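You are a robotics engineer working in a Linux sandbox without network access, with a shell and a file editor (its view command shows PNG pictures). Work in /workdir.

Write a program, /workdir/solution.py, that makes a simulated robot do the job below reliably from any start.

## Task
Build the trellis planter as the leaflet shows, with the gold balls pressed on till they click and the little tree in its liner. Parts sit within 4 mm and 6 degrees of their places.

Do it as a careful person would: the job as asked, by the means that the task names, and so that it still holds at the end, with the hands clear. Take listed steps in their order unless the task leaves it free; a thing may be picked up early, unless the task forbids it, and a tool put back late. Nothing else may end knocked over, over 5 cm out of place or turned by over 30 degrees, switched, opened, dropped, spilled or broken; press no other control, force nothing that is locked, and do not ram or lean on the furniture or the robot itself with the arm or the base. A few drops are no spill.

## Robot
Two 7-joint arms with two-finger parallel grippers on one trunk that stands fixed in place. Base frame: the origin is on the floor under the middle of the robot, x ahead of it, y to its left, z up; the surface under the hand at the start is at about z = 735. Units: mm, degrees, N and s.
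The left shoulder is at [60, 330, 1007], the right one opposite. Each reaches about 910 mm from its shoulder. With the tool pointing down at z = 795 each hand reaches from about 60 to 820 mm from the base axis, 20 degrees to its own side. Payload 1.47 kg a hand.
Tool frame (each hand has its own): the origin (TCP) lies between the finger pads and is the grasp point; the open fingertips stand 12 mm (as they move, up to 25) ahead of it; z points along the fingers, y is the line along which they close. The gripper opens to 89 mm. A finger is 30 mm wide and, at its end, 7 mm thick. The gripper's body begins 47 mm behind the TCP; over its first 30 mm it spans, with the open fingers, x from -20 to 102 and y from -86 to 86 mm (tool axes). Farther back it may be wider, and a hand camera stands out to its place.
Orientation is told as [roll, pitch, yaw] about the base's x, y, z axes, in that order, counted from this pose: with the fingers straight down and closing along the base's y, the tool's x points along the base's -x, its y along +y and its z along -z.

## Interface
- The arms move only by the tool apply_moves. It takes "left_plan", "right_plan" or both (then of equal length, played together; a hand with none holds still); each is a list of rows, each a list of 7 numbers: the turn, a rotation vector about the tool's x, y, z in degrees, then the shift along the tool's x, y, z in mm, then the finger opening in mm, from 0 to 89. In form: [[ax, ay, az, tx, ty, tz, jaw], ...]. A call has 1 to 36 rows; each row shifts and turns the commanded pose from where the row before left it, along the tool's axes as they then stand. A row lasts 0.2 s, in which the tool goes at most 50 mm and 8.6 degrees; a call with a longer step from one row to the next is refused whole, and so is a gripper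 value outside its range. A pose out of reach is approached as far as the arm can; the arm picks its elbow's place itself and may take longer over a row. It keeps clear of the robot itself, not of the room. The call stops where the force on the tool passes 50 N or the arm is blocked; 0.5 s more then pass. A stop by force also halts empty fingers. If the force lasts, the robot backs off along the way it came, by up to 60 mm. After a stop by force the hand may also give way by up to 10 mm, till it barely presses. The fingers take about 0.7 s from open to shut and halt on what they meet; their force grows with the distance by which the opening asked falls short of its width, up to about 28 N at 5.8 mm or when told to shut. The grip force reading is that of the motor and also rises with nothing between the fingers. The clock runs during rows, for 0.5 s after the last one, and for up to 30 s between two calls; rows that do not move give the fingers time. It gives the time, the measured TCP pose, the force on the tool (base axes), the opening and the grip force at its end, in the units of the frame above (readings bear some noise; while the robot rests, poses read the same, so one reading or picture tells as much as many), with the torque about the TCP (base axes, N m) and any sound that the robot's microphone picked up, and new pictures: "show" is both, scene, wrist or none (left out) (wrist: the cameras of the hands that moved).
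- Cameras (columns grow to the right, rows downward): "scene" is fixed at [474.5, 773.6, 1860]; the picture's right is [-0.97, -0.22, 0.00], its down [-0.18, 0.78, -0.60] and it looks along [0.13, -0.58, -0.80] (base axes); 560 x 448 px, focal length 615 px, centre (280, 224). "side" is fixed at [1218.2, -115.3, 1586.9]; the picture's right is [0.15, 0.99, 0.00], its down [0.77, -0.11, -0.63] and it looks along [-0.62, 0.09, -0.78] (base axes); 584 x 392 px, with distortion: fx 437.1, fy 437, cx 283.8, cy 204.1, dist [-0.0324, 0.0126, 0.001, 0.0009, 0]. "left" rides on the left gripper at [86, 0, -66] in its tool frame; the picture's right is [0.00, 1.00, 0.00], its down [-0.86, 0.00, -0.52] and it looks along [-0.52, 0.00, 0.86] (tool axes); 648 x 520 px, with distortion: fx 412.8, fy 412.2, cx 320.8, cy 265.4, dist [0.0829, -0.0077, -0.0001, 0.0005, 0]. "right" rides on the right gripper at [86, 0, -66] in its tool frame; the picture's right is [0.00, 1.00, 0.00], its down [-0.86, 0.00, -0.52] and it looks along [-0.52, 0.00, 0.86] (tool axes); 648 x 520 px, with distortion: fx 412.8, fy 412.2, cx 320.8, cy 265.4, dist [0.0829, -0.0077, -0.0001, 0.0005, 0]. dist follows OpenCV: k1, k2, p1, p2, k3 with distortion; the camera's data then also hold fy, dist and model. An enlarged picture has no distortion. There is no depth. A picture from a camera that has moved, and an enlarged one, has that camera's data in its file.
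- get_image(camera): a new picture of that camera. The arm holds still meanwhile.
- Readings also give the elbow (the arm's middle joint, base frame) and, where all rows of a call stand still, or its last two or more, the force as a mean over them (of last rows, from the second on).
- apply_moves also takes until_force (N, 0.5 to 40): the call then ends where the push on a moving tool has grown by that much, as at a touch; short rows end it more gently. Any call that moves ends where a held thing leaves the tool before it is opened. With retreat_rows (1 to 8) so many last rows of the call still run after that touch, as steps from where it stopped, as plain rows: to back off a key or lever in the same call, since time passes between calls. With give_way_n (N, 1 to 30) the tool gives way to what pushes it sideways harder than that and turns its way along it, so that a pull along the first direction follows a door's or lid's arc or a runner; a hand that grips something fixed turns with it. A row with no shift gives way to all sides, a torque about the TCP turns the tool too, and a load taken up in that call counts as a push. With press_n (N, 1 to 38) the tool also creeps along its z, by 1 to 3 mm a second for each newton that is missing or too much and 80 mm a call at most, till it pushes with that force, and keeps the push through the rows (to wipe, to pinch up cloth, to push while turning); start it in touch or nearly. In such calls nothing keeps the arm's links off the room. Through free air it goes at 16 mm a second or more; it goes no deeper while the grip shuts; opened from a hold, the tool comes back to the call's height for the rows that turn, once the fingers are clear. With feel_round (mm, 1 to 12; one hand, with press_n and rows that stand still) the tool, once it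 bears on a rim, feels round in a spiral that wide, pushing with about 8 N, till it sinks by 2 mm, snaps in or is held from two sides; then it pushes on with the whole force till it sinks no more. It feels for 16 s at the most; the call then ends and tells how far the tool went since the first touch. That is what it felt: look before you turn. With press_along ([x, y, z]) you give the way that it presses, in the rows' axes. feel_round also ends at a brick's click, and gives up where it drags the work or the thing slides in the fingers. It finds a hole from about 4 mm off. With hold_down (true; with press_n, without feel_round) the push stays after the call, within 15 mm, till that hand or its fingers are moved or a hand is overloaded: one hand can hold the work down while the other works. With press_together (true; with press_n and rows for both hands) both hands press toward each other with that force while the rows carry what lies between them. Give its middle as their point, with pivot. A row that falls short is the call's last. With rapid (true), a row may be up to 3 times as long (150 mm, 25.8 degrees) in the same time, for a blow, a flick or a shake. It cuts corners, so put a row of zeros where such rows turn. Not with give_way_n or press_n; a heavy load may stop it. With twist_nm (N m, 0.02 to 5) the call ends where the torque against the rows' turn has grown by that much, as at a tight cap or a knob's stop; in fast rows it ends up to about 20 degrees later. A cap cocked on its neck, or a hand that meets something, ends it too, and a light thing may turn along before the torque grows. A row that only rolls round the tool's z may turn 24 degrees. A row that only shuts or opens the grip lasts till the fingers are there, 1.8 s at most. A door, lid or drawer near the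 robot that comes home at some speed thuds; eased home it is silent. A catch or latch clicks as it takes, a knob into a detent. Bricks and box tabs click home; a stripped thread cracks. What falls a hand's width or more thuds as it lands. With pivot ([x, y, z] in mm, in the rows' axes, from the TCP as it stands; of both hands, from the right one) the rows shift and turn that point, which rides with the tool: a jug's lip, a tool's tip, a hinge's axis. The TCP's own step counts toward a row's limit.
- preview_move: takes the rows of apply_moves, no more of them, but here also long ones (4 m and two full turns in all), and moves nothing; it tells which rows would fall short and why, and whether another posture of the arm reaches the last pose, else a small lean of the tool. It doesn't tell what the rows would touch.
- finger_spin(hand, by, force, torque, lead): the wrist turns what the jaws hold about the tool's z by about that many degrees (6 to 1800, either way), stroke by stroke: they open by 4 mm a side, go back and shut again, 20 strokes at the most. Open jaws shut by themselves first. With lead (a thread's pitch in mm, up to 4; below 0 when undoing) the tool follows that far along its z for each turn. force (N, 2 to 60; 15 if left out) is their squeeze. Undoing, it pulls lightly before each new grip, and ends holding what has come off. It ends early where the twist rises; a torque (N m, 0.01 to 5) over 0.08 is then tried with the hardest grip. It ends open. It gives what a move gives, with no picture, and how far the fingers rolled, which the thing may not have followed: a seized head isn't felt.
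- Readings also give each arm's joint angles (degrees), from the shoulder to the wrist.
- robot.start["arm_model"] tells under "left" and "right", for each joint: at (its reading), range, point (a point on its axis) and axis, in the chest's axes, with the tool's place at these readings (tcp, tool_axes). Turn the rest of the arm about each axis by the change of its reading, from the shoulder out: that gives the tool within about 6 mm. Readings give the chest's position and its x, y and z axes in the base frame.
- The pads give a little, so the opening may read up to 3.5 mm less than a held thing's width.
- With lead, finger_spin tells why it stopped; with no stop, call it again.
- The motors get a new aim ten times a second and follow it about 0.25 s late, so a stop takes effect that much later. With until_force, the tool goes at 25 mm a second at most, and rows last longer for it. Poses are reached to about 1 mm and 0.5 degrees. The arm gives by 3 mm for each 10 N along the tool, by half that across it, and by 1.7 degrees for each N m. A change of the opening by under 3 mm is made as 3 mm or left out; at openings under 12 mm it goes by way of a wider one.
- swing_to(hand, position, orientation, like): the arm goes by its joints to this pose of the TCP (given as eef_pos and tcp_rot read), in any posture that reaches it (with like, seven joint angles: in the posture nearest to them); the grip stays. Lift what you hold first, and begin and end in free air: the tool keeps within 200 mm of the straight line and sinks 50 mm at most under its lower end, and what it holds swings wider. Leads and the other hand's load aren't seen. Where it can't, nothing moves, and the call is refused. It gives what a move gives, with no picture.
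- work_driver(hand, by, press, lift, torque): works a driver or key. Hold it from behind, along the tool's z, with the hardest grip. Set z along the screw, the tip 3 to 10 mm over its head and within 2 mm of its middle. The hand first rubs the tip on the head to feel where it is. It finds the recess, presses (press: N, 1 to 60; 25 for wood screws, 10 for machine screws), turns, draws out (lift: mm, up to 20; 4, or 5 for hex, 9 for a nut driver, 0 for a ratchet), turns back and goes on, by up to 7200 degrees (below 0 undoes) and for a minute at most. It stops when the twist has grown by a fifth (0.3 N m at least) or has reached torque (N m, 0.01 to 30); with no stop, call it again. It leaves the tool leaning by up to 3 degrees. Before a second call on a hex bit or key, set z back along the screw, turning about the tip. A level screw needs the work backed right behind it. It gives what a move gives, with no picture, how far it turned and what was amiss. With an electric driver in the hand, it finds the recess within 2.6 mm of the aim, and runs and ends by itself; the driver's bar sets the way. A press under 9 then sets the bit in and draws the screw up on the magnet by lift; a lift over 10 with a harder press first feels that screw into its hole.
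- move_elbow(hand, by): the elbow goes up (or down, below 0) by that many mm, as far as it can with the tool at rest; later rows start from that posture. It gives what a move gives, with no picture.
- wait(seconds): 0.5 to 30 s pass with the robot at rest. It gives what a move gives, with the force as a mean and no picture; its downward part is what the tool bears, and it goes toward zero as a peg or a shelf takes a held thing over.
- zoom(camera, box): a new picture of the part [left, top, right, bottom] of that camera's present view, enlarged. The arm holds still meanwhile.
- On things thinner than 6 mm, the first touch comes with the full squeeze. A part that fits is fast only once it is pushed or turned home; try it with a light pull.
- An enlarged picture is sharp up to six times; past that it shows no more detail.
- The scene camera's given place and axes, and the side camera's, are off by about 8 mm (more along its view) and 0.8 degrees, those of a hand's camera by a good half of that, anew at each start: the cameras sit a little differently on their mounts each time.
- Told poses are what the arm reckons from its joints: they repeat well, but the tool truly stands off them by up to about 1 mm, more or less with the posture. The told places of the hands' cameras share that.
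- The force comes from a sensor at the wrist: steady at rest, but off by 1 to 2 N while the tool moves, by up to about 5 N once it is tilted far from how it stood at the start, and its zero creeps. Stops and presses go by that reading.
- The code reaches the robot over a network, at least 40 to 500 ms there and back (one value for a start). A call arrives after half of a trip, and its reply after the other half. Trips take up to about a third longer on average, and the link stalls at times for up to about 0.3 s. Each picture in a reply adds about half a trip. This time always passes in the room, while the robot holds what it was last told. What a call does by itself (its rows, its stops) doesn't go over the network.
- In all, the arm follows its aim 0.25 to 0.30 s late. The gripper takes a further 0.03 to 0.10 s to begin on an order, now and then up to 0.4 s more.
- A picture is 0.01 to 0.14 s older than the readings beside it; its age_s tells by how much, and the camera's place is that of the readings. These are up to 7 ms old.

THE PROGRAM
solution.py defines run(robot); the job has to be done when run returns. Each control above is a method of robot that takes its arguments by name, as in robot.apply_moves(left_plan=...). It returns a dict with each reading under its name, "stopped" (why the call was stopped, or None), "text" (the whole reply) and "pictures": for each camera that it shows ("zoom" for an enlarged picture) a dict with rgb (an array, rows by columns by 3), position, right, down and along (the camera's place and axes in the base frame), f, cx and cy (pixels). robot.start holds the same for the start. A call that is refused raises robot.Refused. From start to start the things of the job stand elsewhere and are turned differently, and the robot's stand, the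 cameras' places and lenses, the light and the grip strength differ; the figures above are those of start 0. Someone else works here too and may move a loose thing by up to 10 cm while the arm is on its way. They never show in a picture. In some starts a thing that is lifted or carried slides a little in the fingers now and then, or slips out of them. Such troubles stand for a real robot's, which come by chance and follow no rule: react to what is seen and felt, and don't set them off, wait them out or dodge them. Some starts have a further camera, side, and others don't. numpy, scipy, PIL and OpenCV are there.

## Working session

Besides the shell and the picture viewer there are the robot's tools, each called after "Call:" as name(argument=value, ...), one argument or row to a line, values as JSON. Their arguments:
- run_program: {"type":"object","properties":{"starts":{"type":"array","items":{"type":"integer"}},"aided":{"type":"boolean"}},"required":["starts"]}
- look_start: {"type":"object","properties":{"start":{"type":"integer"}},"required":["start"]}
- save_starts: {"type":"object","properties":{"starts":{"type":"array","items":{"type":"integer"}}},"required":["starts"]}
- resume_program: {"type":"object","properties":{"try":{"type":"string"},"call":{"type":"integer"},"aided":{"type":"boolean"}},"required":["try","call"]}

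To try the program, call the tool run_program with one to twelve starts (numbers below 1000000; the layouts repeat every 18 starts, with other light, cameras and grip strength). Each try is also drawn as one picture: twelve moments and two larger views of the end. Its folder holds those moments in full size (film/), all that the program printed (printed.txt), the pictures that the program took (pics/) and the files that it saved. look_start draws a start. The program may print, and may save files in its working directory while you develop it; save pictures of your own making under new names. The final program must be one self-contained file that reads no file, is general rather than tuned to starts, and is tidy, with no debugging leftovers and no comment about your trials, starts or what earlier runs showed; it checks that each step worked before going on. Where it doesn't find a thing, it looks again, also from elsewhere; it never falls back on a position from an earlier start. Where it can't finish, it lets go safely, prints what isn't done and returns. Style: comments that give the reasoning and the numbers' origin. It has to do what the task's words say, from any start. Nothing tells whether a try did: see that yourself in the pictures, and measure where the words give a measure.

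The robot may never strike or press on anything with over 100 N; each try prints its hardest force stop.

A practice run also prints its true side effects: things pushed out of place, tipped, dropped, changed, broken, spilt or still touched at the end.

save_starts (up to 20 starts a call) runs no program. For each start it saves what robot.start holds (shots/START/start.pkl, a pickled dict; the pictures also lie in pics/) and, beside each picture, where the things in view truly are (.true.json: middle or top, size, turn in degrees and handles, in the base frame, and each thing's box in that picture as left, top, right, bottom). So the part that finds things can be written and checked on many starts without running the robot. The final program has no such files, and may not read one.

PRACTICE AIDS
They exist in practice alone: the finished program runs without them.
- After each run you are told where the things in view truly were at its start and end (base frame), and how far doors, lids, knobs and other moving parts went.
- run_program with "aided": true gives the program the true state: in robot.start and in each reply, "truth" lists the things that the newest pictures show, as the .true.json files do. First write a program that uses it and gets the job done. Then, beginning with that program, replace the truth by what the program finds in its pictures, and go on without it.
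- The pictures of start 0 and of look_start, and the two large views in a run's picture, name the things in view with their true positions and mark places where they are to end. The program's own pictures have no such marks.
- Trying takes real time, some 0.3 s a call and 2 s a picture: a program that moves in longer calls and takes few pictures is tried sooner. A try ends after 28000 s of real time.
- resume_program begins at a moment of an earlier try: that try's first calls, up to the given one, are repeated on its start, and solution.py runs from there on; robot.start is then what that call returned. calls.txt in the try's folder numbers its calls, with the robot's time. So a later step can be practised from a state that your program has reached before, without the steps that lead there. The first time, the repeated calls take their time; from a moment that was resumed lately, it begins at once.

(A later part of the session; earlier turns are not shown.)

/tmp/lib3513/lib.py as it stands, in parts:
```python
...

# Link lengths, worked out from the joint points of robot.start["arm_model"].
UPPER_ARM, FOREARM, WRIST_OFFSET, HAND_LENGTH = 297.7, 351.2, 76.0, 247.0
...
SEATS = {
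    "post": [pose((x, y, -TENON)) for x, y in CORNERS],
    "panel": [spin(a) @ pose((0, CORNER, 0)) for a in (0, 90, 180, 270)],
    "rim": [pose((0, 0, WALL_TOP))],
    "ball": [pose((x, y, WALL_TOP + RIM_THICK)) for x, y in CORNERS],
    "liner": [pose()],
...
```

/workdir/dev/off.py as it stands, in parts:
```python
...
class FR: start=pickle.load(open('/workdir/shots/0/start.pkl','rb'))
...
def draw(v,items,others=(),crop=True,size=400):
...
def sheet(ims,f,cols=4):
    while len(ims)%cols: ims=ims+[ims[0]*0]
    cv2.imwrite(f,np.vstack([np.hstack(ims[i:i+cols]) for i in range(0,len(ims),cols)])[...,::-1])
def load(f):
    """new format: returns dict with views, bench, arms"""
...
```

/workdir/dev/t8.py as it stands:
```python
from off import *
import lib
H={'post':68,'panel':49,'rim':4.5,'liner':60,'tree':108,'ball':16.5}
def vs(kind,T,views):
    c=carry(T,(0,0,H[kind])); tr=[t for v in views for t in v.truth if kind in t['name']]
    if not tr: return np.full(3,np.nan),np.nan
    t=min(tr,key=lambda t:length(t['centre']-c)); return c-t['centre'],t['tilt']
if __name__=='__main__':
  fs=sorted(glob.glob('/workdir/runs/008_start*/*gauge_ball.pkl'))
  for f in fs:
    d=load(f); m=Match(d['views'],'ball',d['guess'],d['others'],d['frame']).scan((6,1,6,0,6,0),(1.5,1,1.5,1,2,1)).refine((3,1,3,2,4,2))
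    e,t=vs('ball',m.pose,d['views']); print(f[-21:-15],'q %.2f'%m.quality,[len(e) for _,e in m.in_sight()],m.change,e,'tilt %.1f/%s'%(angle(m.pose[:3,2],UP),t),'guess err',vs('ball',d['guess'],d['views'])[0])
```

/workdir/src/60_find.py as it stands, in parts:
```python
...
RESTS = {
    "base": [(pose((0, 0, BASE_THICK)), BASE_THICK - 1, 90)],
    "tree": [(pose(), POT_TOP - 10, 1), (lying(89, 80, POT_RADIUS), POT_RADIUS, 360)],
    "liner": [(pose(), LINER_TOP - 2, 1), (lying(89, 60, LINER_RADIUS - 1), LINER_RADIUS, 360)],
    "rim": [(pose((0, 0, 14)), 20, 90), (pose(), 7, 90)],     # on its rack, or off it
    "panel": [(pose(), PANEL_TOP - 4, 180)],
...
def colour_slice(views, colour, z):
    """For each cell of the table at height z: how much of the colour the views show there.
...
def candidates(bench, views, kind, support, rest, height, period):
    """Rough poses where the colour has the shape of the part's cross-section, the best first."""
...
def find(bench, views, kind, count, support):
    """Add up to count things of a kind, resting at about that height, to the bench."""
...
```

```bash
cd /workdir/dev; python3 - <<'E'
from off import *
import re
print(FR.start['arm_model']['left']['range'])
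for f in sorted(glob.glob('../runs/009*/log.txt')):
    L=open(f).read().split('\n'); out=[]; mx=np.zeros(7)
    for l in L[:900]:
        m=re.search(r'^\d+ (ap|sw) (\w).* q (\[[^]]*\])',l)
        if m:
            q=np.array(eval(m[3].replace(' ',','))); mx=np.maximum(mx,abs(q))
            if 'until=6' in l: out.append('%s%d/%d/%d'%(m[2],*q[:3]))
    print(f[12:-8],mx,' '.join(out[:19]))
E
cat > t13.py <<'E'
from t8 import *
d=load(glob.glob('../runs/009_start15/00??_stock.pkl')[0]); b=d['bench']
for k in ('tree','liner','rim','panel'): find(b,d['views'],k,len(SEATS[k]),742)
for T,s in itertools.islice(candidates(b,d['views'],'post',742,*RESTS['post'][0]),10): print(T[:3,3],s)
ims=[draw(v,[],crop=False,size=500) for v in d['views'][6:12]]
v=d['views'][7]
c=colour_slice(d['views'],'sage',742+104); c=cv2.resize(np.dstack([c*255]*3).astype(np.uint8)[:160,80:280],(500,401))
sheet(ims[:5]+[c]+[cv2.resize(np.dstack([v.colours['sage']*255]*3).astype(np.uint8)[::-1,::-1],(500,401)) for v in d['views'][6:9]],'/tmp/a.png',3)
E
python3 t13.py
```

```text
[[-175.0, 175.0], [-116.0, 118.0], [-175.0, 175.0], [-3.0, 181.0], [-175.0, 175.0], [-95.0, 178.0], [-175.0, 175.0]]
start1 [166.  88. 159. 157. 100. 126. 157.] r-134/-21/149 r-140/-18/146 l-112/-53/136 l-111/-60/129 l-149/-49/131 l-140/-39/128 l-155/-63/129 l-164/-73/120
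start11 [162.  80. 157. 156.  88. 106. 150.] r-132/-22/146 r-119/-26/126 r-122/-26/123 r-110/-40/114 l-38/64/71 l-30/72/70 l-49/58/74 l-23/79/71 r-141/-69/142 r-141/-70/142 l-55/36/56 l-38/65/70 l-17/75/63 l-29/45/48 r-149/-53/144 r-136/-62/113 r-149/-34/133
start15 [162.  96. 156. 157.  96. 121. 145.] r-137/-20/133 r-133/-26/123 r-116/-29/122 r-69/68/89 l-41/56/71 l-30/60/65 l-29/72/68 l-20/77/67 r-7/74/55 r5/77/70 l-131/-58/139 r-109/-55/143 l-61/50/68 l-32/28/30
start3 [176.  78. 153. 157. 102. 116. 140.] r-131/-21/145 r-136/-19/139 r-132/-22/128 r-142/-18/147 l-38/64/71 l-30/71/70 l-49/58/74 l-25/78/71 r0/72/46 r-1/72/45 l-33/65/67 l-18/48/47 l-14/69/59 r-120/-63/151 r-133/-47/134
start6 [168.  88. 160. 157. 102. 124. 151.] r-141/-28/124 r-119/-28/120 r-123/-29/117 r-129/-30/117 l-30/63/66 l-17/70/61 r17/65/42 l-2/66/23 r-9/67/43 r-10/67/42 l27/56/-4 r-119/-64/136 l12/68/24 l-1/40/10 l-40/39/36 r-137/-42/132 r-167/-50/136 r-158/-61/109 r-156/-63/104
start8 [170.  96. 156. 157.  96. 115. 146.] r-135/-21/132 r-129/-22/131 r-125/-23/133 r-149/-22/135 l-40/54/68 l-42/66/70 l-30/72/68 l-14/74/59 r-140/-65/140 r-140/-66/140 l-123/-38/136 l-130/-31/132 l-154/-67/132 l-135/-64/122 l-146/-46/129 r-27/56/64 r-45/60/71 r-45/59/71 r-44/59/68
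[ 560. -335.  742.] 0.4433402
[ 560. -385.  742.] 0.42369354
[730. 675. 742.] 0.29445943
[782.5 -55.  742. ] 0.25897852
[785. -80. 742.] 0.25822362
[725. 635. 742.] 0.19832964
[682.5 675.  742. ] 0.18532284
[ 560.  -227.5  742. ] 0.1593828
[665. 710. 742.] 0.15163271
[910.  -77.5 742. ] 0.14544554
```

View /tmp/a.png

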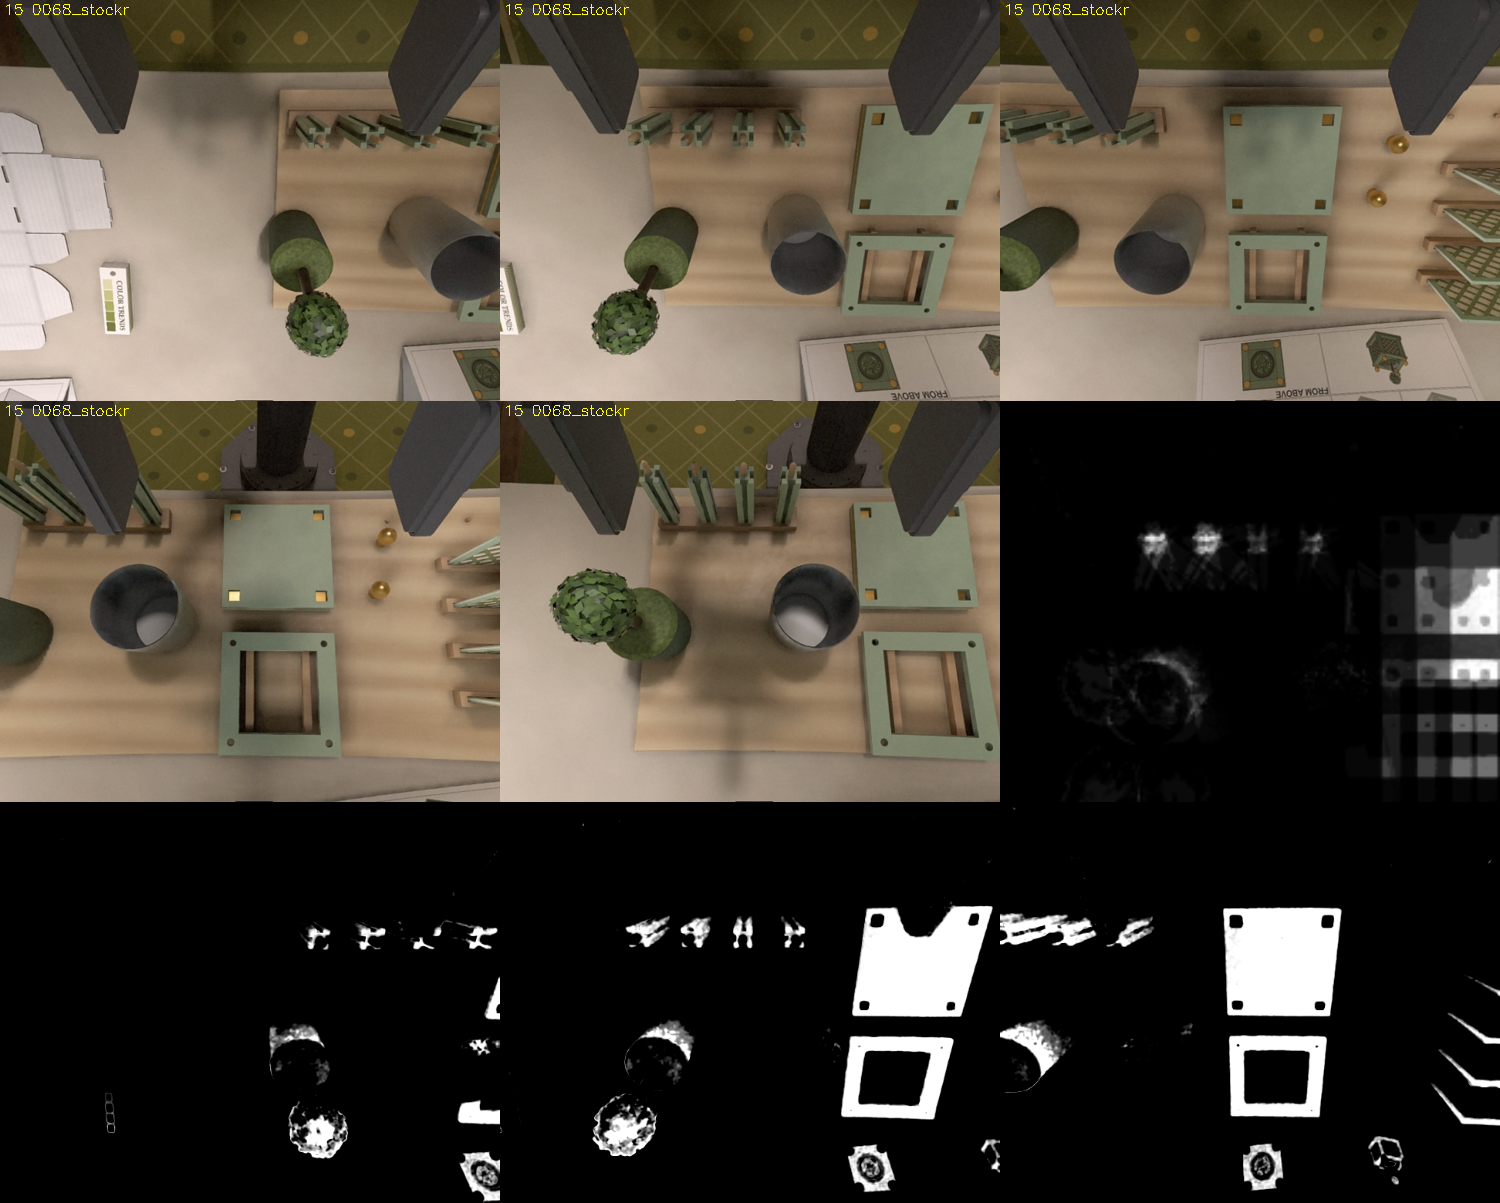

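```bash
cd /workdir; wc -l src/*.py dev/hooks.py; cat src/10_geometry.py src/20_arm.py
```

```text
   93 src/10_geometry.py
  172 src/20_arm.py
  210 src/30_parts.py
  278 src/40_plan.py
  321 src/50_vision.py
  129 src/60_find.py
  424 src/70_job.py
   64 dev/hooks.py
 1691 total
import itertools

import cv2
import numpy as np
from scipy import ndimage, optimize
from scipy.spatial.transform import Rotation

# --------------------------------------------------------------------------
# Poses (4 x 4 matrices, mm and degrees)
# --------------------------------------------------------------------------

UP = np.array([0.0, 0.0, 1.0])


def pose(position=(0, 0, 0), turn=(0, 0, 0)):
    """The pose with this position and this rotation vector."""
    T = np.eye(4)
    T[:3, :3] = cv2.Rodrigues(np.radians(np.array(turn, float)))[0]
    T[:3, 3] = position
    return T


def spin(angle):
    return pose(turn=(0, 0, angle))


def inverse(T):
    out = np.eye(4)
    out[:3, :3] = T[:3, :3].T
    out[:3, 3] = -T[:3, :3].T @ T[:3, 3]
    return out


def carry(T, points):
    return np.asarray(points, float) @ T[:3, :3].T + T[:3, 3]


def shifted(T, by):
    out = T.copy()
    out[:3, 3] += by
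    return out


def turned(T, turn, about):
    """T turned by a rotation vector about a point, both in T's parent frame."""
    return pose(about, turn) @ shifted(T, -np.asarray(about, float))


def turn_between(A, B):
    """The rotation vector, in the parent frame, that turns A's axes into B's."""
    return Rotation.from_matrix(B[:3, :3] @ A[:3, :3].T).as_rotvec(degrees=True)


def length(v):
    return float(np.linalg.norm(v))


def unit(v):
    v = np.asarray(v, float)
    return v / np.maximum(np.linalg.norm(v, axis=-1, keepdims=True), 1e-9)


def angle(a, b):
    return float(np.degrees(np.arccos(np.clip(unit(a) @ unit(b), -1, 1))))


def heading(v):
    return float(np.degrees(np.arctan2(v[1], v[0])))


def wrapped(a, period=360):
    return (a + period / 2) % period - period / 2


def lean_to(axis):
    """The shortest rotation vector that turns the vertical into this axis."""
    return unit([-axis[1], axis[0], 0]) * angle(UP, axis)


def levelled(T):
    """T with its z axis set upright."""
    return turned(T, -lean_to(T[:3, 2]), T[:3, 3])


FINGERS_DOWN = np.diag([-1.0, 1.0, -1.0, 1.0])   # the tool at roll, pitch, yaw 0


def tool_pose(position, yaw, tilt=0.0, roll=0.0):
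    """A tool pose from the robot's angles; tilt (its pitch) turns about the closing line."""
    return (pose(position, (0, 0, yaw)) @ pose(turn=(0, tilt, 0))
            @ pose(turn=(roll, 0, 0)) @ FINGERS_DOWN)


# --------------------------------------------------------------------------
# The arms
# --------------------------------------------------------------------------

# Link lengths, worked out from the joint points of robot.start["arm_model"].
UPPER_ARM, FOREARM, WRIST_OFFSET, HAND_LENGTH = 297.7, 351.2, 76.0, 247.0
STRETCH = 641.0         # shoulder to wrist; 8 mm short of the straight arm
WIDE_OPEN = 89.0
STILL = [0.0] * 6
CAMERA = pose((86, 0, -66), (0, -31.15, 0)) @ spin(90)   # as told, in the tool frame


class Trouble(Exception):
    """A step did not work out; the message says what was seen or felt."""


class Slipped(Trouble):
    """The hand no longer holds its part."""


def camera_at(position, yaw, tilt):
    """The tool pose that puts the hand's camera there; at a tilt of 31 it looks straight down."""
    return tool_pose(position, yaw, tilt) @ pose(-CAMERA[:3, 3])


def fingertip(opening):
    """How far the tips stand ahead of the TCP: they swing on 55 mm links from 12 to 25 mm."""
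    return float(np.sqrt(55.0 ** 2 - (opening / 2 - 9.0) ** 2)) - 30.0


class Arm:
    """One arm with its hand and camera. Both arms share one dict of the newest readings."""

    def __init__(self, robot, name, readings):
        self.robot, self.name, self.readings = robot, name, readings
        self.side = 1 if name == "left" else -1
        self.shoulder = (np.array(readings["arm_model"][name]["point"][0]) @ readings["chest axes"]
                         + readings["chest position"])
        self.ready = tool_pose(self.shoulder + [340, 90 * self.side, 70], 180)
        self.rest = self.ready          # later a pose from which it watches the planter
        self.jaw = WIDE_OPEN
        self.camera = CAMERA            # replaced by the calibration
        self.bias = np.zeros(3)         # makes the two arms agree on where the base is
        self.heard = ""

    def reading(self, what):
        return self.readings[f"{self.name}_{what}"]

    @property
    def tool(self):
        roll, pitch, yaw = self.reading("tcp_rot")
        return tool_pose(self.reading("eef_pos") + self.bias, yaw, pitch, roll)

    @property
    def force(self):
        return np.array(self.reading("contact_force"), float)

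    @property
    def width(self):
        return float(self.reading("width"))

    def posture(self, T):
        """With the elbow up: stretch, bend of the wrist, roll of the hand, wrist and elbow."""
        along = T[:3, 2]
        flange = T[:3, 3] - HAND_LENGTH * along
        fore = unit(flange - self.shoulder)
        for _ in range(3):
            outward = unit(fore - (fore @ along) * along)
            wrist = flange - WRIST_OFFSET * outward
            stretch = length(wrist - self.shoulder)
            line = (wrist - self.shoulder) / stretch
            a = min((stretch ** 2 + UPPER_ARM ** 2 - FOREARM ** 2) / (2 * stretch), UPPER_ARM)
            elbow = (self.shoulder + a * line
                     + np.sqrt(UPPER_ARM ** 2 - a * a) * unit(UP - line[2] * line))
            fore = unit(wrist - elbow)
        bend = angle(fore, along) * np.sign(outward @ (line + UP))
        return stretch, bend, heading(outward @ T[:3, :3]), wrist, elbow

    def strain(self, T):
        """0 for an easy pose, rising toward the arm's limits, infinite beyond them."""
        stretch, bend, roll, _, _ = self.posture(T)
        # A straight wrist is singular, and the last joint ends at 175 degrees.
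        if not 230 < stretch < STRETCH or not 20 < bend < 125 or abs(roll) > 150:
            return np.inf
        return (max(stretch - 610, 0) / 25 + max(35 - bend, 0) / 15
                + max(abs(roll) - 120, 0) / 30)

    def within_reach(self, T):
        """T, drawn toward the shoulder as far as the arm needs."""
        for _ in range(4):
            excess = self.posture(T)[0] - STRETCH
            if excess <= 0:
                break
            T = shifted(T, unit((self.shoulder - T[:3, 3]) * [1, 1, 0]) * (1.2 * excess + 1))
        return T

    def sweep(self, A, B):
        """Poses from A to B, with the hand rolling round the way that its last joint allows."""
        ends = []
        for T in (A, B):
            lean = lean_to(-T[:3, 2])
            yaw = heading(-(pose(turn=-lean) @ T)[:3, 0])
            near = heading(T[:3, 3] - self.shoulder) + 180 + self.posture(T)[2]
            ends.append(np.r_[T[:3, 3], lean, near + wrapped(yaw - near)])
        change = ends[1] - ends[0]
        count = int(max(length(change[:3]) / 30, length(change[3:]) / 7.5)) + 1
        steps = (ends[0] + change * (i + 1) / count for i in range(count))
        return [pose(s[:3], s[3:6]) @ spin(s[6]) @ FINGERS_DOWN for s in steps]

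    def follow(self, path, step=45.0, settle=2, **options):
        """Go through these poses, at most step mm a row. Tells why it stopped, or None.

        The rows count from the measured pose, so each move also mends what the last one missed.
        """
        rows, start = [], self.tool
        for goal in path:
            turn, shift = turn_between(start, goal), goal[:3, 3] - start[:3, 3]
            count = int(max(length(shift) / step, length(turn) / 8.4)) + 1
            for _ in range(count):
                axes = start[:3, :3]
                rows.append([*(turn @ axes / count).tolist(), *(shift @ axes / count).tolist()])
                start = shifted(turned(start, turn / count, start[:3, 3]), shift / count)
        rows += [STILL] * settle
        for first in range(0, len(rows), 36):      # a call takes 36 rows
            stopped = self.play(rows[first:first + 36], **options)
            if stopped:
                return stopped
        return None

    def play(self, rows, **options):
        plan = {f"{self.name}_plan": [[*row, self.jaw] for row in rows]}
        reply = self.robot.apply_moves(**plan, **options)
        self.readings.update(reply)
        self.heard += reply.get("heard") or ""
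        if "left the tool" in (reply["stopped"] or ""):
            raise Slipped("the part slipped out of the fingers")
        return reply["stopped"]

    def go(self, T, **options):
        return self.follow([T], **options)

    def travel(self, path, **options):
        """Follow a path that should be free, and check that the tool got to its end."""
        stopped = self.follow(path, **options)
        if not stopped and 2.5 < length((path[-1] - self.tool)[:3, 3]) < 25:
            stopped = self.go(path[-1], **options)
        if stopped or length((path[-1] - self.tool)[:3, 3]) > 4:
            raise Trouble(f"the {self.name} arm did not arrive: {stopped or 'it fell short'}")

    def set_jaw(self, opening):
        self.jaw = float(opening)
        self.play([STILL])

    def get_ready(self):
        """To the ready pose, in the elbow-up posture with the hand's roll in mid range."""
        self.readings.update(self.robot.swing_to(
            hand=self.name, position=(self.ready[:3, 3] - self.bias).tolist(),
            orientation=[0, 0, 180], like=[-15, -20, 0, 120, 0, 80, -15]))

    def look(self, around=None):
        """A picture from this hand, once it has come to rest; enlarged round some points if given."""
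        self.readings.update(self.robot.wait(seconds=0.5))
        if around is None:
            return View(self.robot.get_image(camera=self.name)["pictures"][self.name], self)
        whole = View(self.robot.start["pictures"][self.name], self)
        pixels = np.clip(whole.project(around), 0, whole.size)
        half = whole.size / 2 * np.clip((np.ptp(pixels, axis=0) / whole.size).max(), 0.25, 1)
        middle = np.clip((pixels.min(0) + pixels.max(0)) / 2, half, whole.size - half)
        corners = [round(c) for c in (*(middle - half), *(middle + half))]
        return View(self.robot.zoom(camera=self.name, box=corners)["pictures"]["zoom"], self)
```

```bash
cd /workdir; cat src/30_parts.py
```

```text
# --------------------------------------------------------------------------
# The kit. Sizes were measured in close-ups from the calibrated hand cameras.
# A part's frame has its origin in the middle of its foot and z along its axis;
# the base's lies in the middle of its top.
# --------------------------------------------------------------------------

CORNER = 58.0                       # sockets, pins and rim holes, from the middle
CORNERS = [(CORNER * a, CORNER * b) for a in (1, -1) for b in (1, -1)]
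BASE_HALF, BASE_THICK, SOCKET_HALF = 74.0, 22.0, 7.3
POST_HALF, TENON, POST_TOP, PIN_TOP = 10.5, 16.0, 116.0, 136.0
PANEL_HALF, PANEL_FACE, PANEL_TOP = 51.0, 2.3, 98.0
RIM_HALF, RIM_INNER, RIM_THICK = 72.0, 49.0, 9.0
BALL_RADIUS, BALL_MIDDLE, NECK_RADIUS = 12.0, 21.0, 7.7
LINER_RADIUS, LINER_FOOT, LINER_WALL, LINER_TOP = 44.3, 41.8, 3.0, 120.0
POT_RADIUS, POT_TOP, TRUNK_RADIUS, CROWN_RADIUS, CROWN_MIDDLE = 39.0, 93.0, 6.0, 28.0, 190.0
BOARD_HALF, BOARD_THICK = (175.0, 360.0), 10.0      # the board that the kit is laid out on
WALL_TOP = POST_TOP - TENON         # where the rim lies, above the base


def box(middle, half):
    return "box", np.array(middle, float), np.array(half, float)


def drum(radius, low, high):
    return "drum", np.array([0, 0, (low + high) / 2]), np.array([radius, (high - low) / 2])


def globe(radius, height):
    return "globe", np.array([0, 0, height], float), np.array([radius], float)


RIM_BAR, BAR_HALF = (RIM_HALF + RIM_INNER) / 2, (RIM_HALF - RIM_INNER) / 2
SOLIDS = {
    "base": [box((0, 0, -BASE_THICK / 2), (BASE_HALF, BASE_HALF, BASE_THICK / 2))],
    "post": [box((0, 0, TENON + WALL_TOP / 2), (POST_HALF, POST_HALF, WALL_TOP / 2)),
             drum(3.5, 0, PIN_TOP)],
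    "panel": [box((0, 0, PANEL_TOP / 2), (PANEL_HALF, PANEL_FACE, PANEL_TOP / 2))],
    "rim": [box((x * RIM_BAR, y * RIM_BAR, RIM_THICK / 2),
                (BAR_HALF if x else RIM_HALF, BAR_HALF if y else RIM_HALF, RIM_THICK / 2))
            for x, y in ((1, 0), (-1, 0), (0, 1), (0, -1))],
    "ball": [globe(BALL_RADIUS, BALL_MIDDLE), drum(NECK_RADIUS, 0, 12)],
    "liner": [drum(LINER_RADIUS, 0, LINER_TOP)],
    "tree": [drum(POT_RADIUS, 0, POT_TOP + 8), drum(TRUNK_RADIUS, 0, CROWN_MIDDLE),
             globe(CROWN_RADIUS, CROWN_MIDDLE)],
    "board": [box((0, 0, -BOARD_THICK / 2), (*BOARD_HALF, BOARD_THICK / 2))],
    "post rack": [box((0, 0, 8), (24, 24, 8))],
    "panel rack": [box((0, 0, 8), (60, 9.5, 8))],
    "rim rack": [box((0, y, -7), (76, 5, 7)) for y in (-36, 36)],
}
EXTENT = {kind: max(length(middle) + length(half) for _, middle, half in solids)
          for kind, solids in SOLIDS.items()}

# Where each kind goes, in the base's frame, in the leaflet's order.
SEATS = {
    "post": [pose((x, y, -TENON)) for x, y in CORNERS],
    "panel": [spin(a) @ pose((0, CORNER, 0)) for a in (0, 90, 180, 270)],
    "rim": [pose((0, 0, WALL_TOP))],
    "ball": [pose((x, y, WALL_TOP + RIM_THICK)) for x, y in CORNERS],
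    "liner": [pose()],
    "tree": [pose((0, 0, LINER_WALL))],
}
# Turns about its axis that leave a part the same (round ones: the steps that are tried).
SAME_AFTER = {"post": 90, "panel": 180, "rim": 90, "ball": 30, "liner": 45, "tree": 30}
# Height above its seat at which a part first meets the planter.
ENTRY = {"post": TENON, "panel": WALL_TOP, "rim": PIN_TOP - POST_TOP,
         "ball": PIN_TOP - POST_TOP - RIM_THICK, "liner": WALL_TOP + RIM_THICK,
         "tree": LINER_TOP - LINER_WALL}


def middle_of(kind, T):
    """The middle of a part's main body."""
    return carry(T, SOLIDS[kind][0][1] * UP)


class Thing:
    def __init__(self, kind, T):
        self.kind, self.pose = kind, T
        self.seat = None        # its pose in the base's frame, once it is built in
        self.clicked = False    # for a ball: whether it has been pressed home

    @property
    def position(self):
        return self.pose[:3, 3]

    @property
    def tilt(self):
        return angle(self.pose[:3, 2], UP)

    @property
    def lies(self):
        return self.tilt > 45

    def distance(self, points):
        """From each point to the thing's surface, negative inside."""
        local = carry(inverse(self.pose), points)
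        nearest = np.inf
        for shape, middle, half in SOLIDS[self.kind]:
            q = local - middle
            if shape == "drum":
                q = np.stack([np.hypot(q[..., 0], q[..., 1]), q[..., 2]], -1)
            elif shape == "globe":
                q = np.linalg.norm(q, axis=-1, keepdims=True)
            q = np.abs(q) - half
            nearest = np.minimum(nearest, np.linalg.norm(np.maximum(q, 0), axis=-1)
                                 + np.minimum(q.max(-1), 0))
        return nearest


def beads(a, b, radius, count):
    """A string of spheres (x, y, z, radius) from a to b."""
    return np.c_[np.linspace(a, b, count), np.full(count, float(radius))]


def part_spheres(kind):
    """Spheres that cover a carried part."""
    if kind == "post":
        return beads((0, 0, 10), (0, 0, 122), 14, 8)
    if kind == "panel":
        return np.vstack([beads((-47, 0, z), (47, 0, z), 6, 10) for z in (4, 26, 48, 70, 92)])
    if kind == "rim":
        return np.vstack([beads(*carry(spin(a), [(-66, y, 4.5), (66, y, 4.5)]), 7, 12)
                          for a in (0, 90, 180, 270) for y in (55, 66)])
    if kind == "ball":
        return np.array([[0, 0, BALL_MIDDLE, BALL_RADIUS], [0, 0, 7, 9]])
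    radius, top = (LINER_RADIUS, LINER_TOP) if kind == "liner" else (POT_RADIUS, POT_TOP)
    wall = [beads(*carry(spin(a), [(radius - 9, 0, 9), (radius - 9, 0, top - 9)]), 11, 4)
            for a in range(0, 360, 30)]
    crown = [[0, 0, CROWN_MIDDLE, CROWN_RADIUS]] if kind == "tree" else []
    return np.vstack(wall + [[0, 0, 26, 28]] + crown)


def hand_spheres(opening):
    """Spheres that cover the fingers, and those that cover the rest of the hand.

    The sizes are the told ones, filled in from pictures that one hand took of the other.
    """
    tip, y = fingertip(opening), opening / 2
    finger = np.vstack(
        [beads((-12, y + 3.5, tip - z), (12, y + 3.5, tip - z), 3.6, 6) for z in (3.3, 9, 18, 30)]
        + [beads((-5, y + 8, tip - z), (5, y + 8, tip - z), 7, 2) for z in (17, 28)])
    link = beads((0, y + 12, tip - 43), (0, 0.73 * y + 42, tip - 68 - 0.27 * y), 13, 4)
    rest = np.vstack([link, beads((0, 14, -72), (0, 30, -72), 29, 2), [[0, 20, -115, 38]]])
    middle = np.vstack([[[88, 0, -82, 21], [58, 0, -105, 14], [-38, 0, -98, 28]],   # camera, block
                        beads((0, 0, -155), (0, 0, -250), 44, 3)])
    mirror = np.array([1, -1, 1, 1])
    return np.vstack([finger, finger * mirror]), np.vstack([rest, rest * mirror, middle])


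class Grip:
    """A way to hold a part: the tool's pose in the part's frame, and the jaw's openings."""

    def __init__(self, point, yaw, tilt, jaws, depth, aside=0.0):
        self.width, self.opening, self.release = jaws      # holding, taking, letting go
        # The point lies between the pads, depth mm behind the fingertips.
        self.pose = tool_pose(point, yaw, tilt) @ pose((aside, 0, depth - fingertip(self.width)))
        self.point, self.tilt, self.depth = np.array(point, float), tilt, depth


def depth_for(below, slant, aside=0.0):
    """The grip depth at which a slanted fingertip's lower corner is this far below the grip point."""
    slant = np.radians(abs(slant))
    return (below - (15 - abs(aside)) * np.sin(slant)) / np.cos(slant)


def grips(thing):
    """All ways to hold a part. They are as deep as its surroundings allow.

    The tool may tilt about its closing line: the pads still lie flat on the part, and the
    arm reaches some 4 mm farther for each degree. A lying part is held slantwise, so that
    the hand stays above it both as it lies and once it is upright.
    """
    kind, all_round = thing.kind, range(0, 360, 15)
    tilts = [s * t for t in ((40, 50, 60, 70, 80) if thing.lies else (0, 10, 20, 30, 40))
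             for s in ((1, -1) if t else (1,))]
    if kind == "post":
        return [Grip((0, 0, POST_TOP - 20), yaw, tilt, (21, 33, 30),
                     depth_for(POST_HALF - 3, 90 - abs(tilt)) if thing.lies else 17)
                for yaw in range(0, 360, 90) for tilt in tilts]
    if kind == "panel":
        return [Grip((0, 0, PANEL_TOP - 16), yaw, tilt, (4.6, 25, 14), 17)
                for yaw in (0, 180) for tilt in tilts]
    if kind == "rim":       # across the middle of a bar; the shallow grip is for a rim off its rack
        return [Grip(carry(spin(bar), (0, RIM_BAR, RIM_THICK / 2)), bar + flip, tilt,
                     (23, 33, 32), depth_for(below, tilt))
                for bar in range(0, 360, 90) for flip in (0, 180)
                for below, most in ((15, 40), (3, 20)) for tilt in range(-most, most + 1, 5)]
    if kind == "ball" and thing.lies:   # near the pads' lower corner, which must clear the table
        return [Grip((0, 0, BALL_MIDDLE), yaw, tilt, (24, 38, 33), 6,
                     np.sign(tilt) * np.clip(0.3 * (62 - abs(tilt)), 0, 6))
                for yaw in all_round for tilt in tilts]
    if kind == "ball":      # the shallow grip is for a ball that stands beside the board
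        return [Grip((0, 0, BALL_MIDDLE), yaw, tilt, (24, 38, 33),
                     depth_for(below, tilt, 2 * np.sign(tilt)), 2 * np.sign(tilt))
                for yaw in all_round for below, count in ((18.5, 9), (9, 3))
                for tilt in tilts[:count]]
    if kind == "liner":
        # It is as wide as the open jaws, so it is held by its wall, which bows by 3 mm across
        # a pad. The shallow grip stays above the planter's rim.
        return [Grip(carry(spin(at), (0, LINER_RADIUS - 3, LINER_TOP - depth)), at + flip, tilt,
                     (6, 20, 12), depth)
                for at in all_round for flip in (0, 180)
                for depth, count in ((9, 7), (4, 1)) for tilt in tilts[:count]]
    if thing.lies:          # by the trunk, close to the pot's weight
        return [Grip((0, 0, POT_TOP + 33), yaw, tilt, (12, 36, 30), 12)
                for yaw in all_round for tilt in tilts[4:]]
    # The tree hangs straight from its crown, and the hand stays clear of the planter.
    return [Grip((0, 0, CROWN_MIDDLE), yaw, tilt, (52, WIDE_OPEN, WIDE_OPEN), 22)
            for yaw in all_round for tilt in tilts]
```

```bash
cd /workdir; cat src/40_plan.py
```

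```text
# --------------------------------------------------------------------------
# Keeping clear of things
# --------------------------------------------------------------------------

SLIDE = 14.0        # how far a part may slide down in the fingers unnoticed
HOVER = SLIDE + 6   # a carried part is looked at this far above where it first touches


class Bench:
    """What is known to stand on the table, and how to move among it."""

    def __init__(self):
        self.things = []
        self.base = None
        self.table = 735.0      # as told; measured once the board is found
        self.front = 0.0        # the x at which the table begins, likewise

    def add(self, kind, T):
        self.things.append(Thing(kind, T))
        return self.things[-1]

    def others(self, *skip):
        return [thing for thing in self.things if thing not in skip]

    def support(self, point):
        """The height of the flat surface under a point."""
        flats = self.all("board") + self.all("base")
        return max([self.table] + [flat.position[2] for flat in flats
                                   if flat.distance([*point[:2], flat.position[2] - 1]) < 0])

    def occupied(self, kind, T):
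        """Whether a part at this pose would reach well into a known thing."""
        spheres = posed([T], part_spheres(kind))[0]
        return any((thing.distance(spheres[:, :3]) - spheres[:, 3]).min() < -5.5
                   for thing in self.things if thing.kind == "base" or thing.kind in SEATS)

    def all(self, kind):
        return [thing for thing in self.things if thing.kind == kind]

    def loose(self, kind):
        return [thing for thing in self.all(kind) if thing.seat is None]

    def built(self):
        return [thing for thing in self.things if thing.seat is not None]

    def free_seats(self, kind):
        taken = [thing.seat[:3, 3] for thing in self.all(kind) if thing.seat is not None]
        return [seat for seat in SEATS[kind] if all(length(seat[:3, 3] - p) > 10 for p in taken)]

    def free_spots(self, thing):
        """Places to stand a thing on: where it lies, then roomy ones on the board near by."""
        board, radius = self.all("board")[0], SOLIDS[thing.kind][0][2][0]
        here = middle_of(thing.kind, thing.pose)
        heights = {self.support(point) for point in ring(here, radius + 3, 12)[:, :3]}
        if thing.lies and len(heights) == 1:
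            yield pose((*here[:2], heights.pop()))
        grid = itertools.product(*(np.arange(50 - half, half - 49, 30) for half in BOARD_HALF))
        points = carry(board.pose, [(x, y, 0) for x, y in grid])
        room = np.min([other.distance(points + 12 * UP) for other in self.others(thing, board)], 0)
        merit = np.minimum(room - radius, 50) - 0.1 * np.linalg.norm(points - here, axis=1)
        # The nearest strip carries small pegs, and the farthest is hard to reach.
        free = (room > radius + 12) & (np.abs(points[:, 0] - board.position[0] + 20) < 90)
        while free.any():
            spot = points[free][merit[free].argmax()]
            yield pose(spot)
            free &= np.linalg.norm(points - spot, axis=1) > 70

    def gaps(self, spheres, skip=None):
        """How far each sphere is from the nearest thing; exact up to 20 mm."""
        middles, radii = spheres[..., :3], spheres[..., 3]
        nearest = middles[..., 2] - self.table
        for thing in self.others(skip):
            offsets = middles - thing.position
            near = np.einsum("...i,...i", offsets, offsets) < (EXTENT[thing.kind] + radii + 20) ** 2
            if near.any():
                nearest[near] = np.minimum(nearest[near], thing.distance(middles[near]))
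        return nearest - radii

    def room(self, arm, poses, opening, skip=None):
        """The least gap round the hand at these poses. Fingers are known best: the rest counts 4 less."""
        fingers, hand = arm_spheres(arm, poses, opening)
        return min(self.gaps(fingers, skip).min(), self.gaps(hand, skip).min() - 4)

    def route(self, arm, goal, load=None):
        """Poses that lead to goal: up, across and down, no higher than it takes.

        load is the carried thing and its pose in the tool's frame.
        """
        start = arm.tool
        lowest = max(start[2, 3], goal[2, 3])
        best, best_lack = None, np.inf
        for rise, back in sorted(itertools.product(range(0, 301, 30), (0, 80, 160)), key=sum):
            over_start, over_goal = (
                arm.within_reach(shifted(T, UP * (lowest + rise - T[2, 3]))) for T in (start, goal))
            across = arm.sweep(over_start, over_goal)
            bow = np.sin(np.pi * np.arange(1, len(across) + 1) / len(across))
            across = [arm.within_reach(shifted(T, (-back * b, 0, 0))) for T, b in zip(across, bow)]
            # A corner is named twice, so that the lagging arm does not cut it.
            path = ([start] + arm.sweep(start, over_start) + [over_start] + across
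                    + [over_goal] + arm.sweep(over_goal, goal))
            spheres = list(arm_spheres(arm, path, max(arm.jaw, arm.width)))
            if load:
                part = posed([T @ load[1] for T in path], part_spheres(load[0].kind))
                spheres += [part, part - [0, 0, SLIDE, 0]]
            gap = self.gaps(np.concatenate(spheres, axis=1), load and load[0]).min(1)
            # 15 mm all along, except near the ends, where the work itself is closer.
            wanted = np.full(len(path), 15.0)
            for end in (0, -1):
                away = [length((T - path[end])[:2, 3]) + length(turn_between(T, path[end]))
                        for T in path]
                wanted = np.minimum(wanted, min(gap[end] - 1, 8) + 0.2 * np.array(away))
            lack = (wanted - gap).max()
            if lack < best_lack:
                best, best_lack = path[1:], lack
            if lack <= 0:
                break
        if best_lack > 8:
            raise Trouble("no clear way for the arm")
        return best


def posed(poses, spheres):
    """The spheres carried to each of the poses."""
    return np.array([np.c_[carry(T, spheres[:, :3]), spheres[:, 3]] for T in poses])


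def arm_spheres(arm, poses, opening):
    """For each tool pose: the fingers' spheres, and those of hand and forearm."""
    fingers, hand = (posed(poses, spheres) for spheres in hand_spheres(opening))
    forearms = [beads(*arm.posture(T)[3:], 55, 6) for T in poses]
    return fingers, np.concatenate([hand, forearms], axis=1)


class Plan:
    """Which arm takes which thing how, and to which pose."""

    def __init__(self, arm, thing, grip, nudge, entry):
        self.arm, self.thing, self.grip, self.entry = arm, thing, grip, entry
        self.nudged = nudge is not None
        self.nudge = nudge if self.nudged else np.eye(4)
        self.held = inverse(grip.pose)      # the part in the tool's frame
        self.way_in = self.way_out = self.goal = None
        slant = angle(-self.pick[:3, 2], UP)
        # Best is an upright hand with a deep grip, which outlasts a slide in the fingers.
        self.cost = np.inf if slant > 56 else (
            (slant / 35) ** 2 + (grip.tilt / 35) ** 2 + (22 - grip.depth) / 2.5
            + length(self.nudge[:3, 3]) / 10 + self.nudged)

    @property
    def pick(self):
        return self.thing.pose @ self.nudge @ self.grip.pose

    @property
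    def lift(self):
        """The tool's poses from the pick till the part hangs free and upright."""
        part = self.thing.pose @ self.nudge
        if not self.thing.lies:
            return [shifted(self.pick, 30 * part[:3, 2])]
        # It is raised about its foot, which rises a little more than it takes to clear the table.
        turn = -lean_to(part[:3, 2])
        return [shifted(turned(self.pick, turn * share, part[:3, 3]), UP * rise)
                for share, rise in ((0.1, 8), (0.4, 18), (0.7, 24), (1, 30))]


def nudges(thing, grip):
    """Small moves of a part in its rack, in its own frame, that may make a grip possible."""
    if thing.kind == "panel":
        # In its slot (6.2 wide, 16 deep) a panel rocks by 5.5 degrees: 30 mm more reach.
        return [inverse(thing.pose) @ levelled(thing.pose) @ turned(np.eye(4), (a, 0, 0), 8 * UP)
                for a in (-5.5, 5.5)]
    if thing.kind == "rim":
        # Beside the strips that the rim lies on there is no room for a finger till it is slid over.
        return [pose(by * unit(grip.point * [1, 1, 0])) for by in (9, 22)]
    return []


class Planner:
    """Weighs the ways to move parts, for the bench as it now stands."""

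    def __init__(self, bench, arms):
        self.bench, self.arms = bench, arms
        self.weighed = {}       # many plans share a tool pose

    def access(self, plan, T, opening, rise):
        """What it costs to work at T and up to rise above it, and the best way in or out.

        The way, straight up or back along the fingers, always lies in the plane of the pads.
        """
        arm, key = plan.arm, (plan.arm.name, opening, (T.round(2) + 0.0).tobytes())
        if key not in self.weighed:
            strain = max(arm.strain(T), arm.strain(shifted(T, UP * rise)))
            room, best = 0.5, None
            for way in (-T[:3, 2], unit(UP - T[2, 1] * T[:3, 1])):
                if strain < np.inf and room < 12:
                    poses = [shifted(T, UP * h) for h in np.linspace(0, rise, 2 + int(rise / 30))]
                    poses += [shifted(T, way * d) for d in (12, 25, 45, 70)]
                    here = min(self.bench.room(arm, poses, opening, plan.thing), 12)
                    if here > room:
                        room, best = here, way
                if plan.thing.kind == "tree" or T[2, 2] < -0.999:   # a crown may stand over the hand
                    break
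            self.weighed[key] = (np.inf if best is None else strain + (12 - room) / 6), best
        return self.weighed[key]

    def choose_turn(self, plan, goal):
        """Of the turns at the goal that leave the part the same, take the easiest. Returns its cost."""
        period, grasp = SAME_AFTER[plan.thing.kind], inverse(plan.held)
        first = -heading(grasp[:3, 1]) if period < 90 else 0    # round parts: count from the grip
        least = np.inf
        for turn in range(0, 360, period):
            end = goal @ spin(first + turn)
            cost, way = self.access(plan, end @ grasp, plan.grip.release, plan.entry + 10)
            if cost < least:
                least, plan.goal, plan.way_out = cost, end, way
        return least

    def best_plan(self, thing, goal, entry):
        """The easiest way to bring a thing to goal, coming down on it from entry mm; or None."""
        plans = [Plan(arm, thing, grip, nudge, entry) for grip in grips(thing)
                 for nudge in [None] + nudges(thing, grip) for arm in self.arms]
        best, least = None, np.inf
        for plan in sorted(plans, key=lambda plan: plan.cost):
            if plan.cost < least:
                cost, plan.way_in = self.access(plan, plan.pick, plan.grip.opening, 20)
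                plan.cost += cost
            if plan.cost < least:
                plan.cost += max(map(plan.arm.strain, plan.lift)) / 2 + self.choose_turn(plan, goal)
            if plan.cost < least:
                best, least = plan, plan.cost
        return best

    def seat_plans(self, thing):
        """For each free seat, the plan that builds the thing in there, or None."""
        # A lying ball can be held by the very fingertips only, so it is first stood up.
        too_loose = thing.kind == "ball" and thing.lies
        return [None if too_loose else
                self.best_plan(thing, self.bench.base.pose @ seat, ENTRY[thing.kind])
                for seat in self.bench.free_seats(thing.kind)]

    def stopover(self, thing):
        """A plan that stands a thing where a new grip or the other hand gets it to a seat; or None."""
        for spot in self.bench.free_spots(thing):
            plan = self.best_plan(thing, spot, 0)
            if plan:
                before, thing.pose = thing.pose, plan.goal
                onward = self.seat_plans(thing)
                thing.pose = before
                if any(onward):
                    return plan
        return None

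    def next_plan(self, kind):
        """The next move for a kind of part: to a free seat, else to a stopover."""
        things = self.bench.loose(kind)
        table = [self.seat_plans(thing) for thing in things]
        # Parts are paired with seats as a whole, so that none is left with a seat it can't reach.
        pairings = [[row[j] for row, j in zip(table, order)]
                    for order in itertools.permutations(range(len(table[0])))]
        plans = min(pairings, key=lambda plans: sum(plan.cost if plan else 99 for plan in plans))
        if not any(plans):
            plans = [self.stopover(thing) for thing in things]
        if not any(plans):
            raise Trouble(f"neither hand can take a {kind} from where it is")
        return min(filter(None, plans), key=lambda plan: plan.cost)

    def pressing_pose(self, ball):
        """The arm, and its pose, that best sets the shut fingertips flat on top of a ball."""
        options = []
        for arm, yaw, tilt in itertools.product(self.arms, range(0, 360, 15), range(-12, 13, 4)):
            T = Grip(middle_of("ball", ball.pose), yaw, tilt, (0, 0, 0), -BALL_RADIUS).pose
            detour = length((T - arm.tool)[:3, 3]) / 300 + length(turn_between(T, arm.tool)) / 300
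            options.append((arm.strain(shifted(T, 12 * UP)) + (tilt / 6) ** 2 + detour, arm, T))
        cost, arm, T = min(options, key=lambda option: option[0])
        if cost == np.inf:
            raise Trouble("neither hand reaches the top of a ball")
        return arm, T
```

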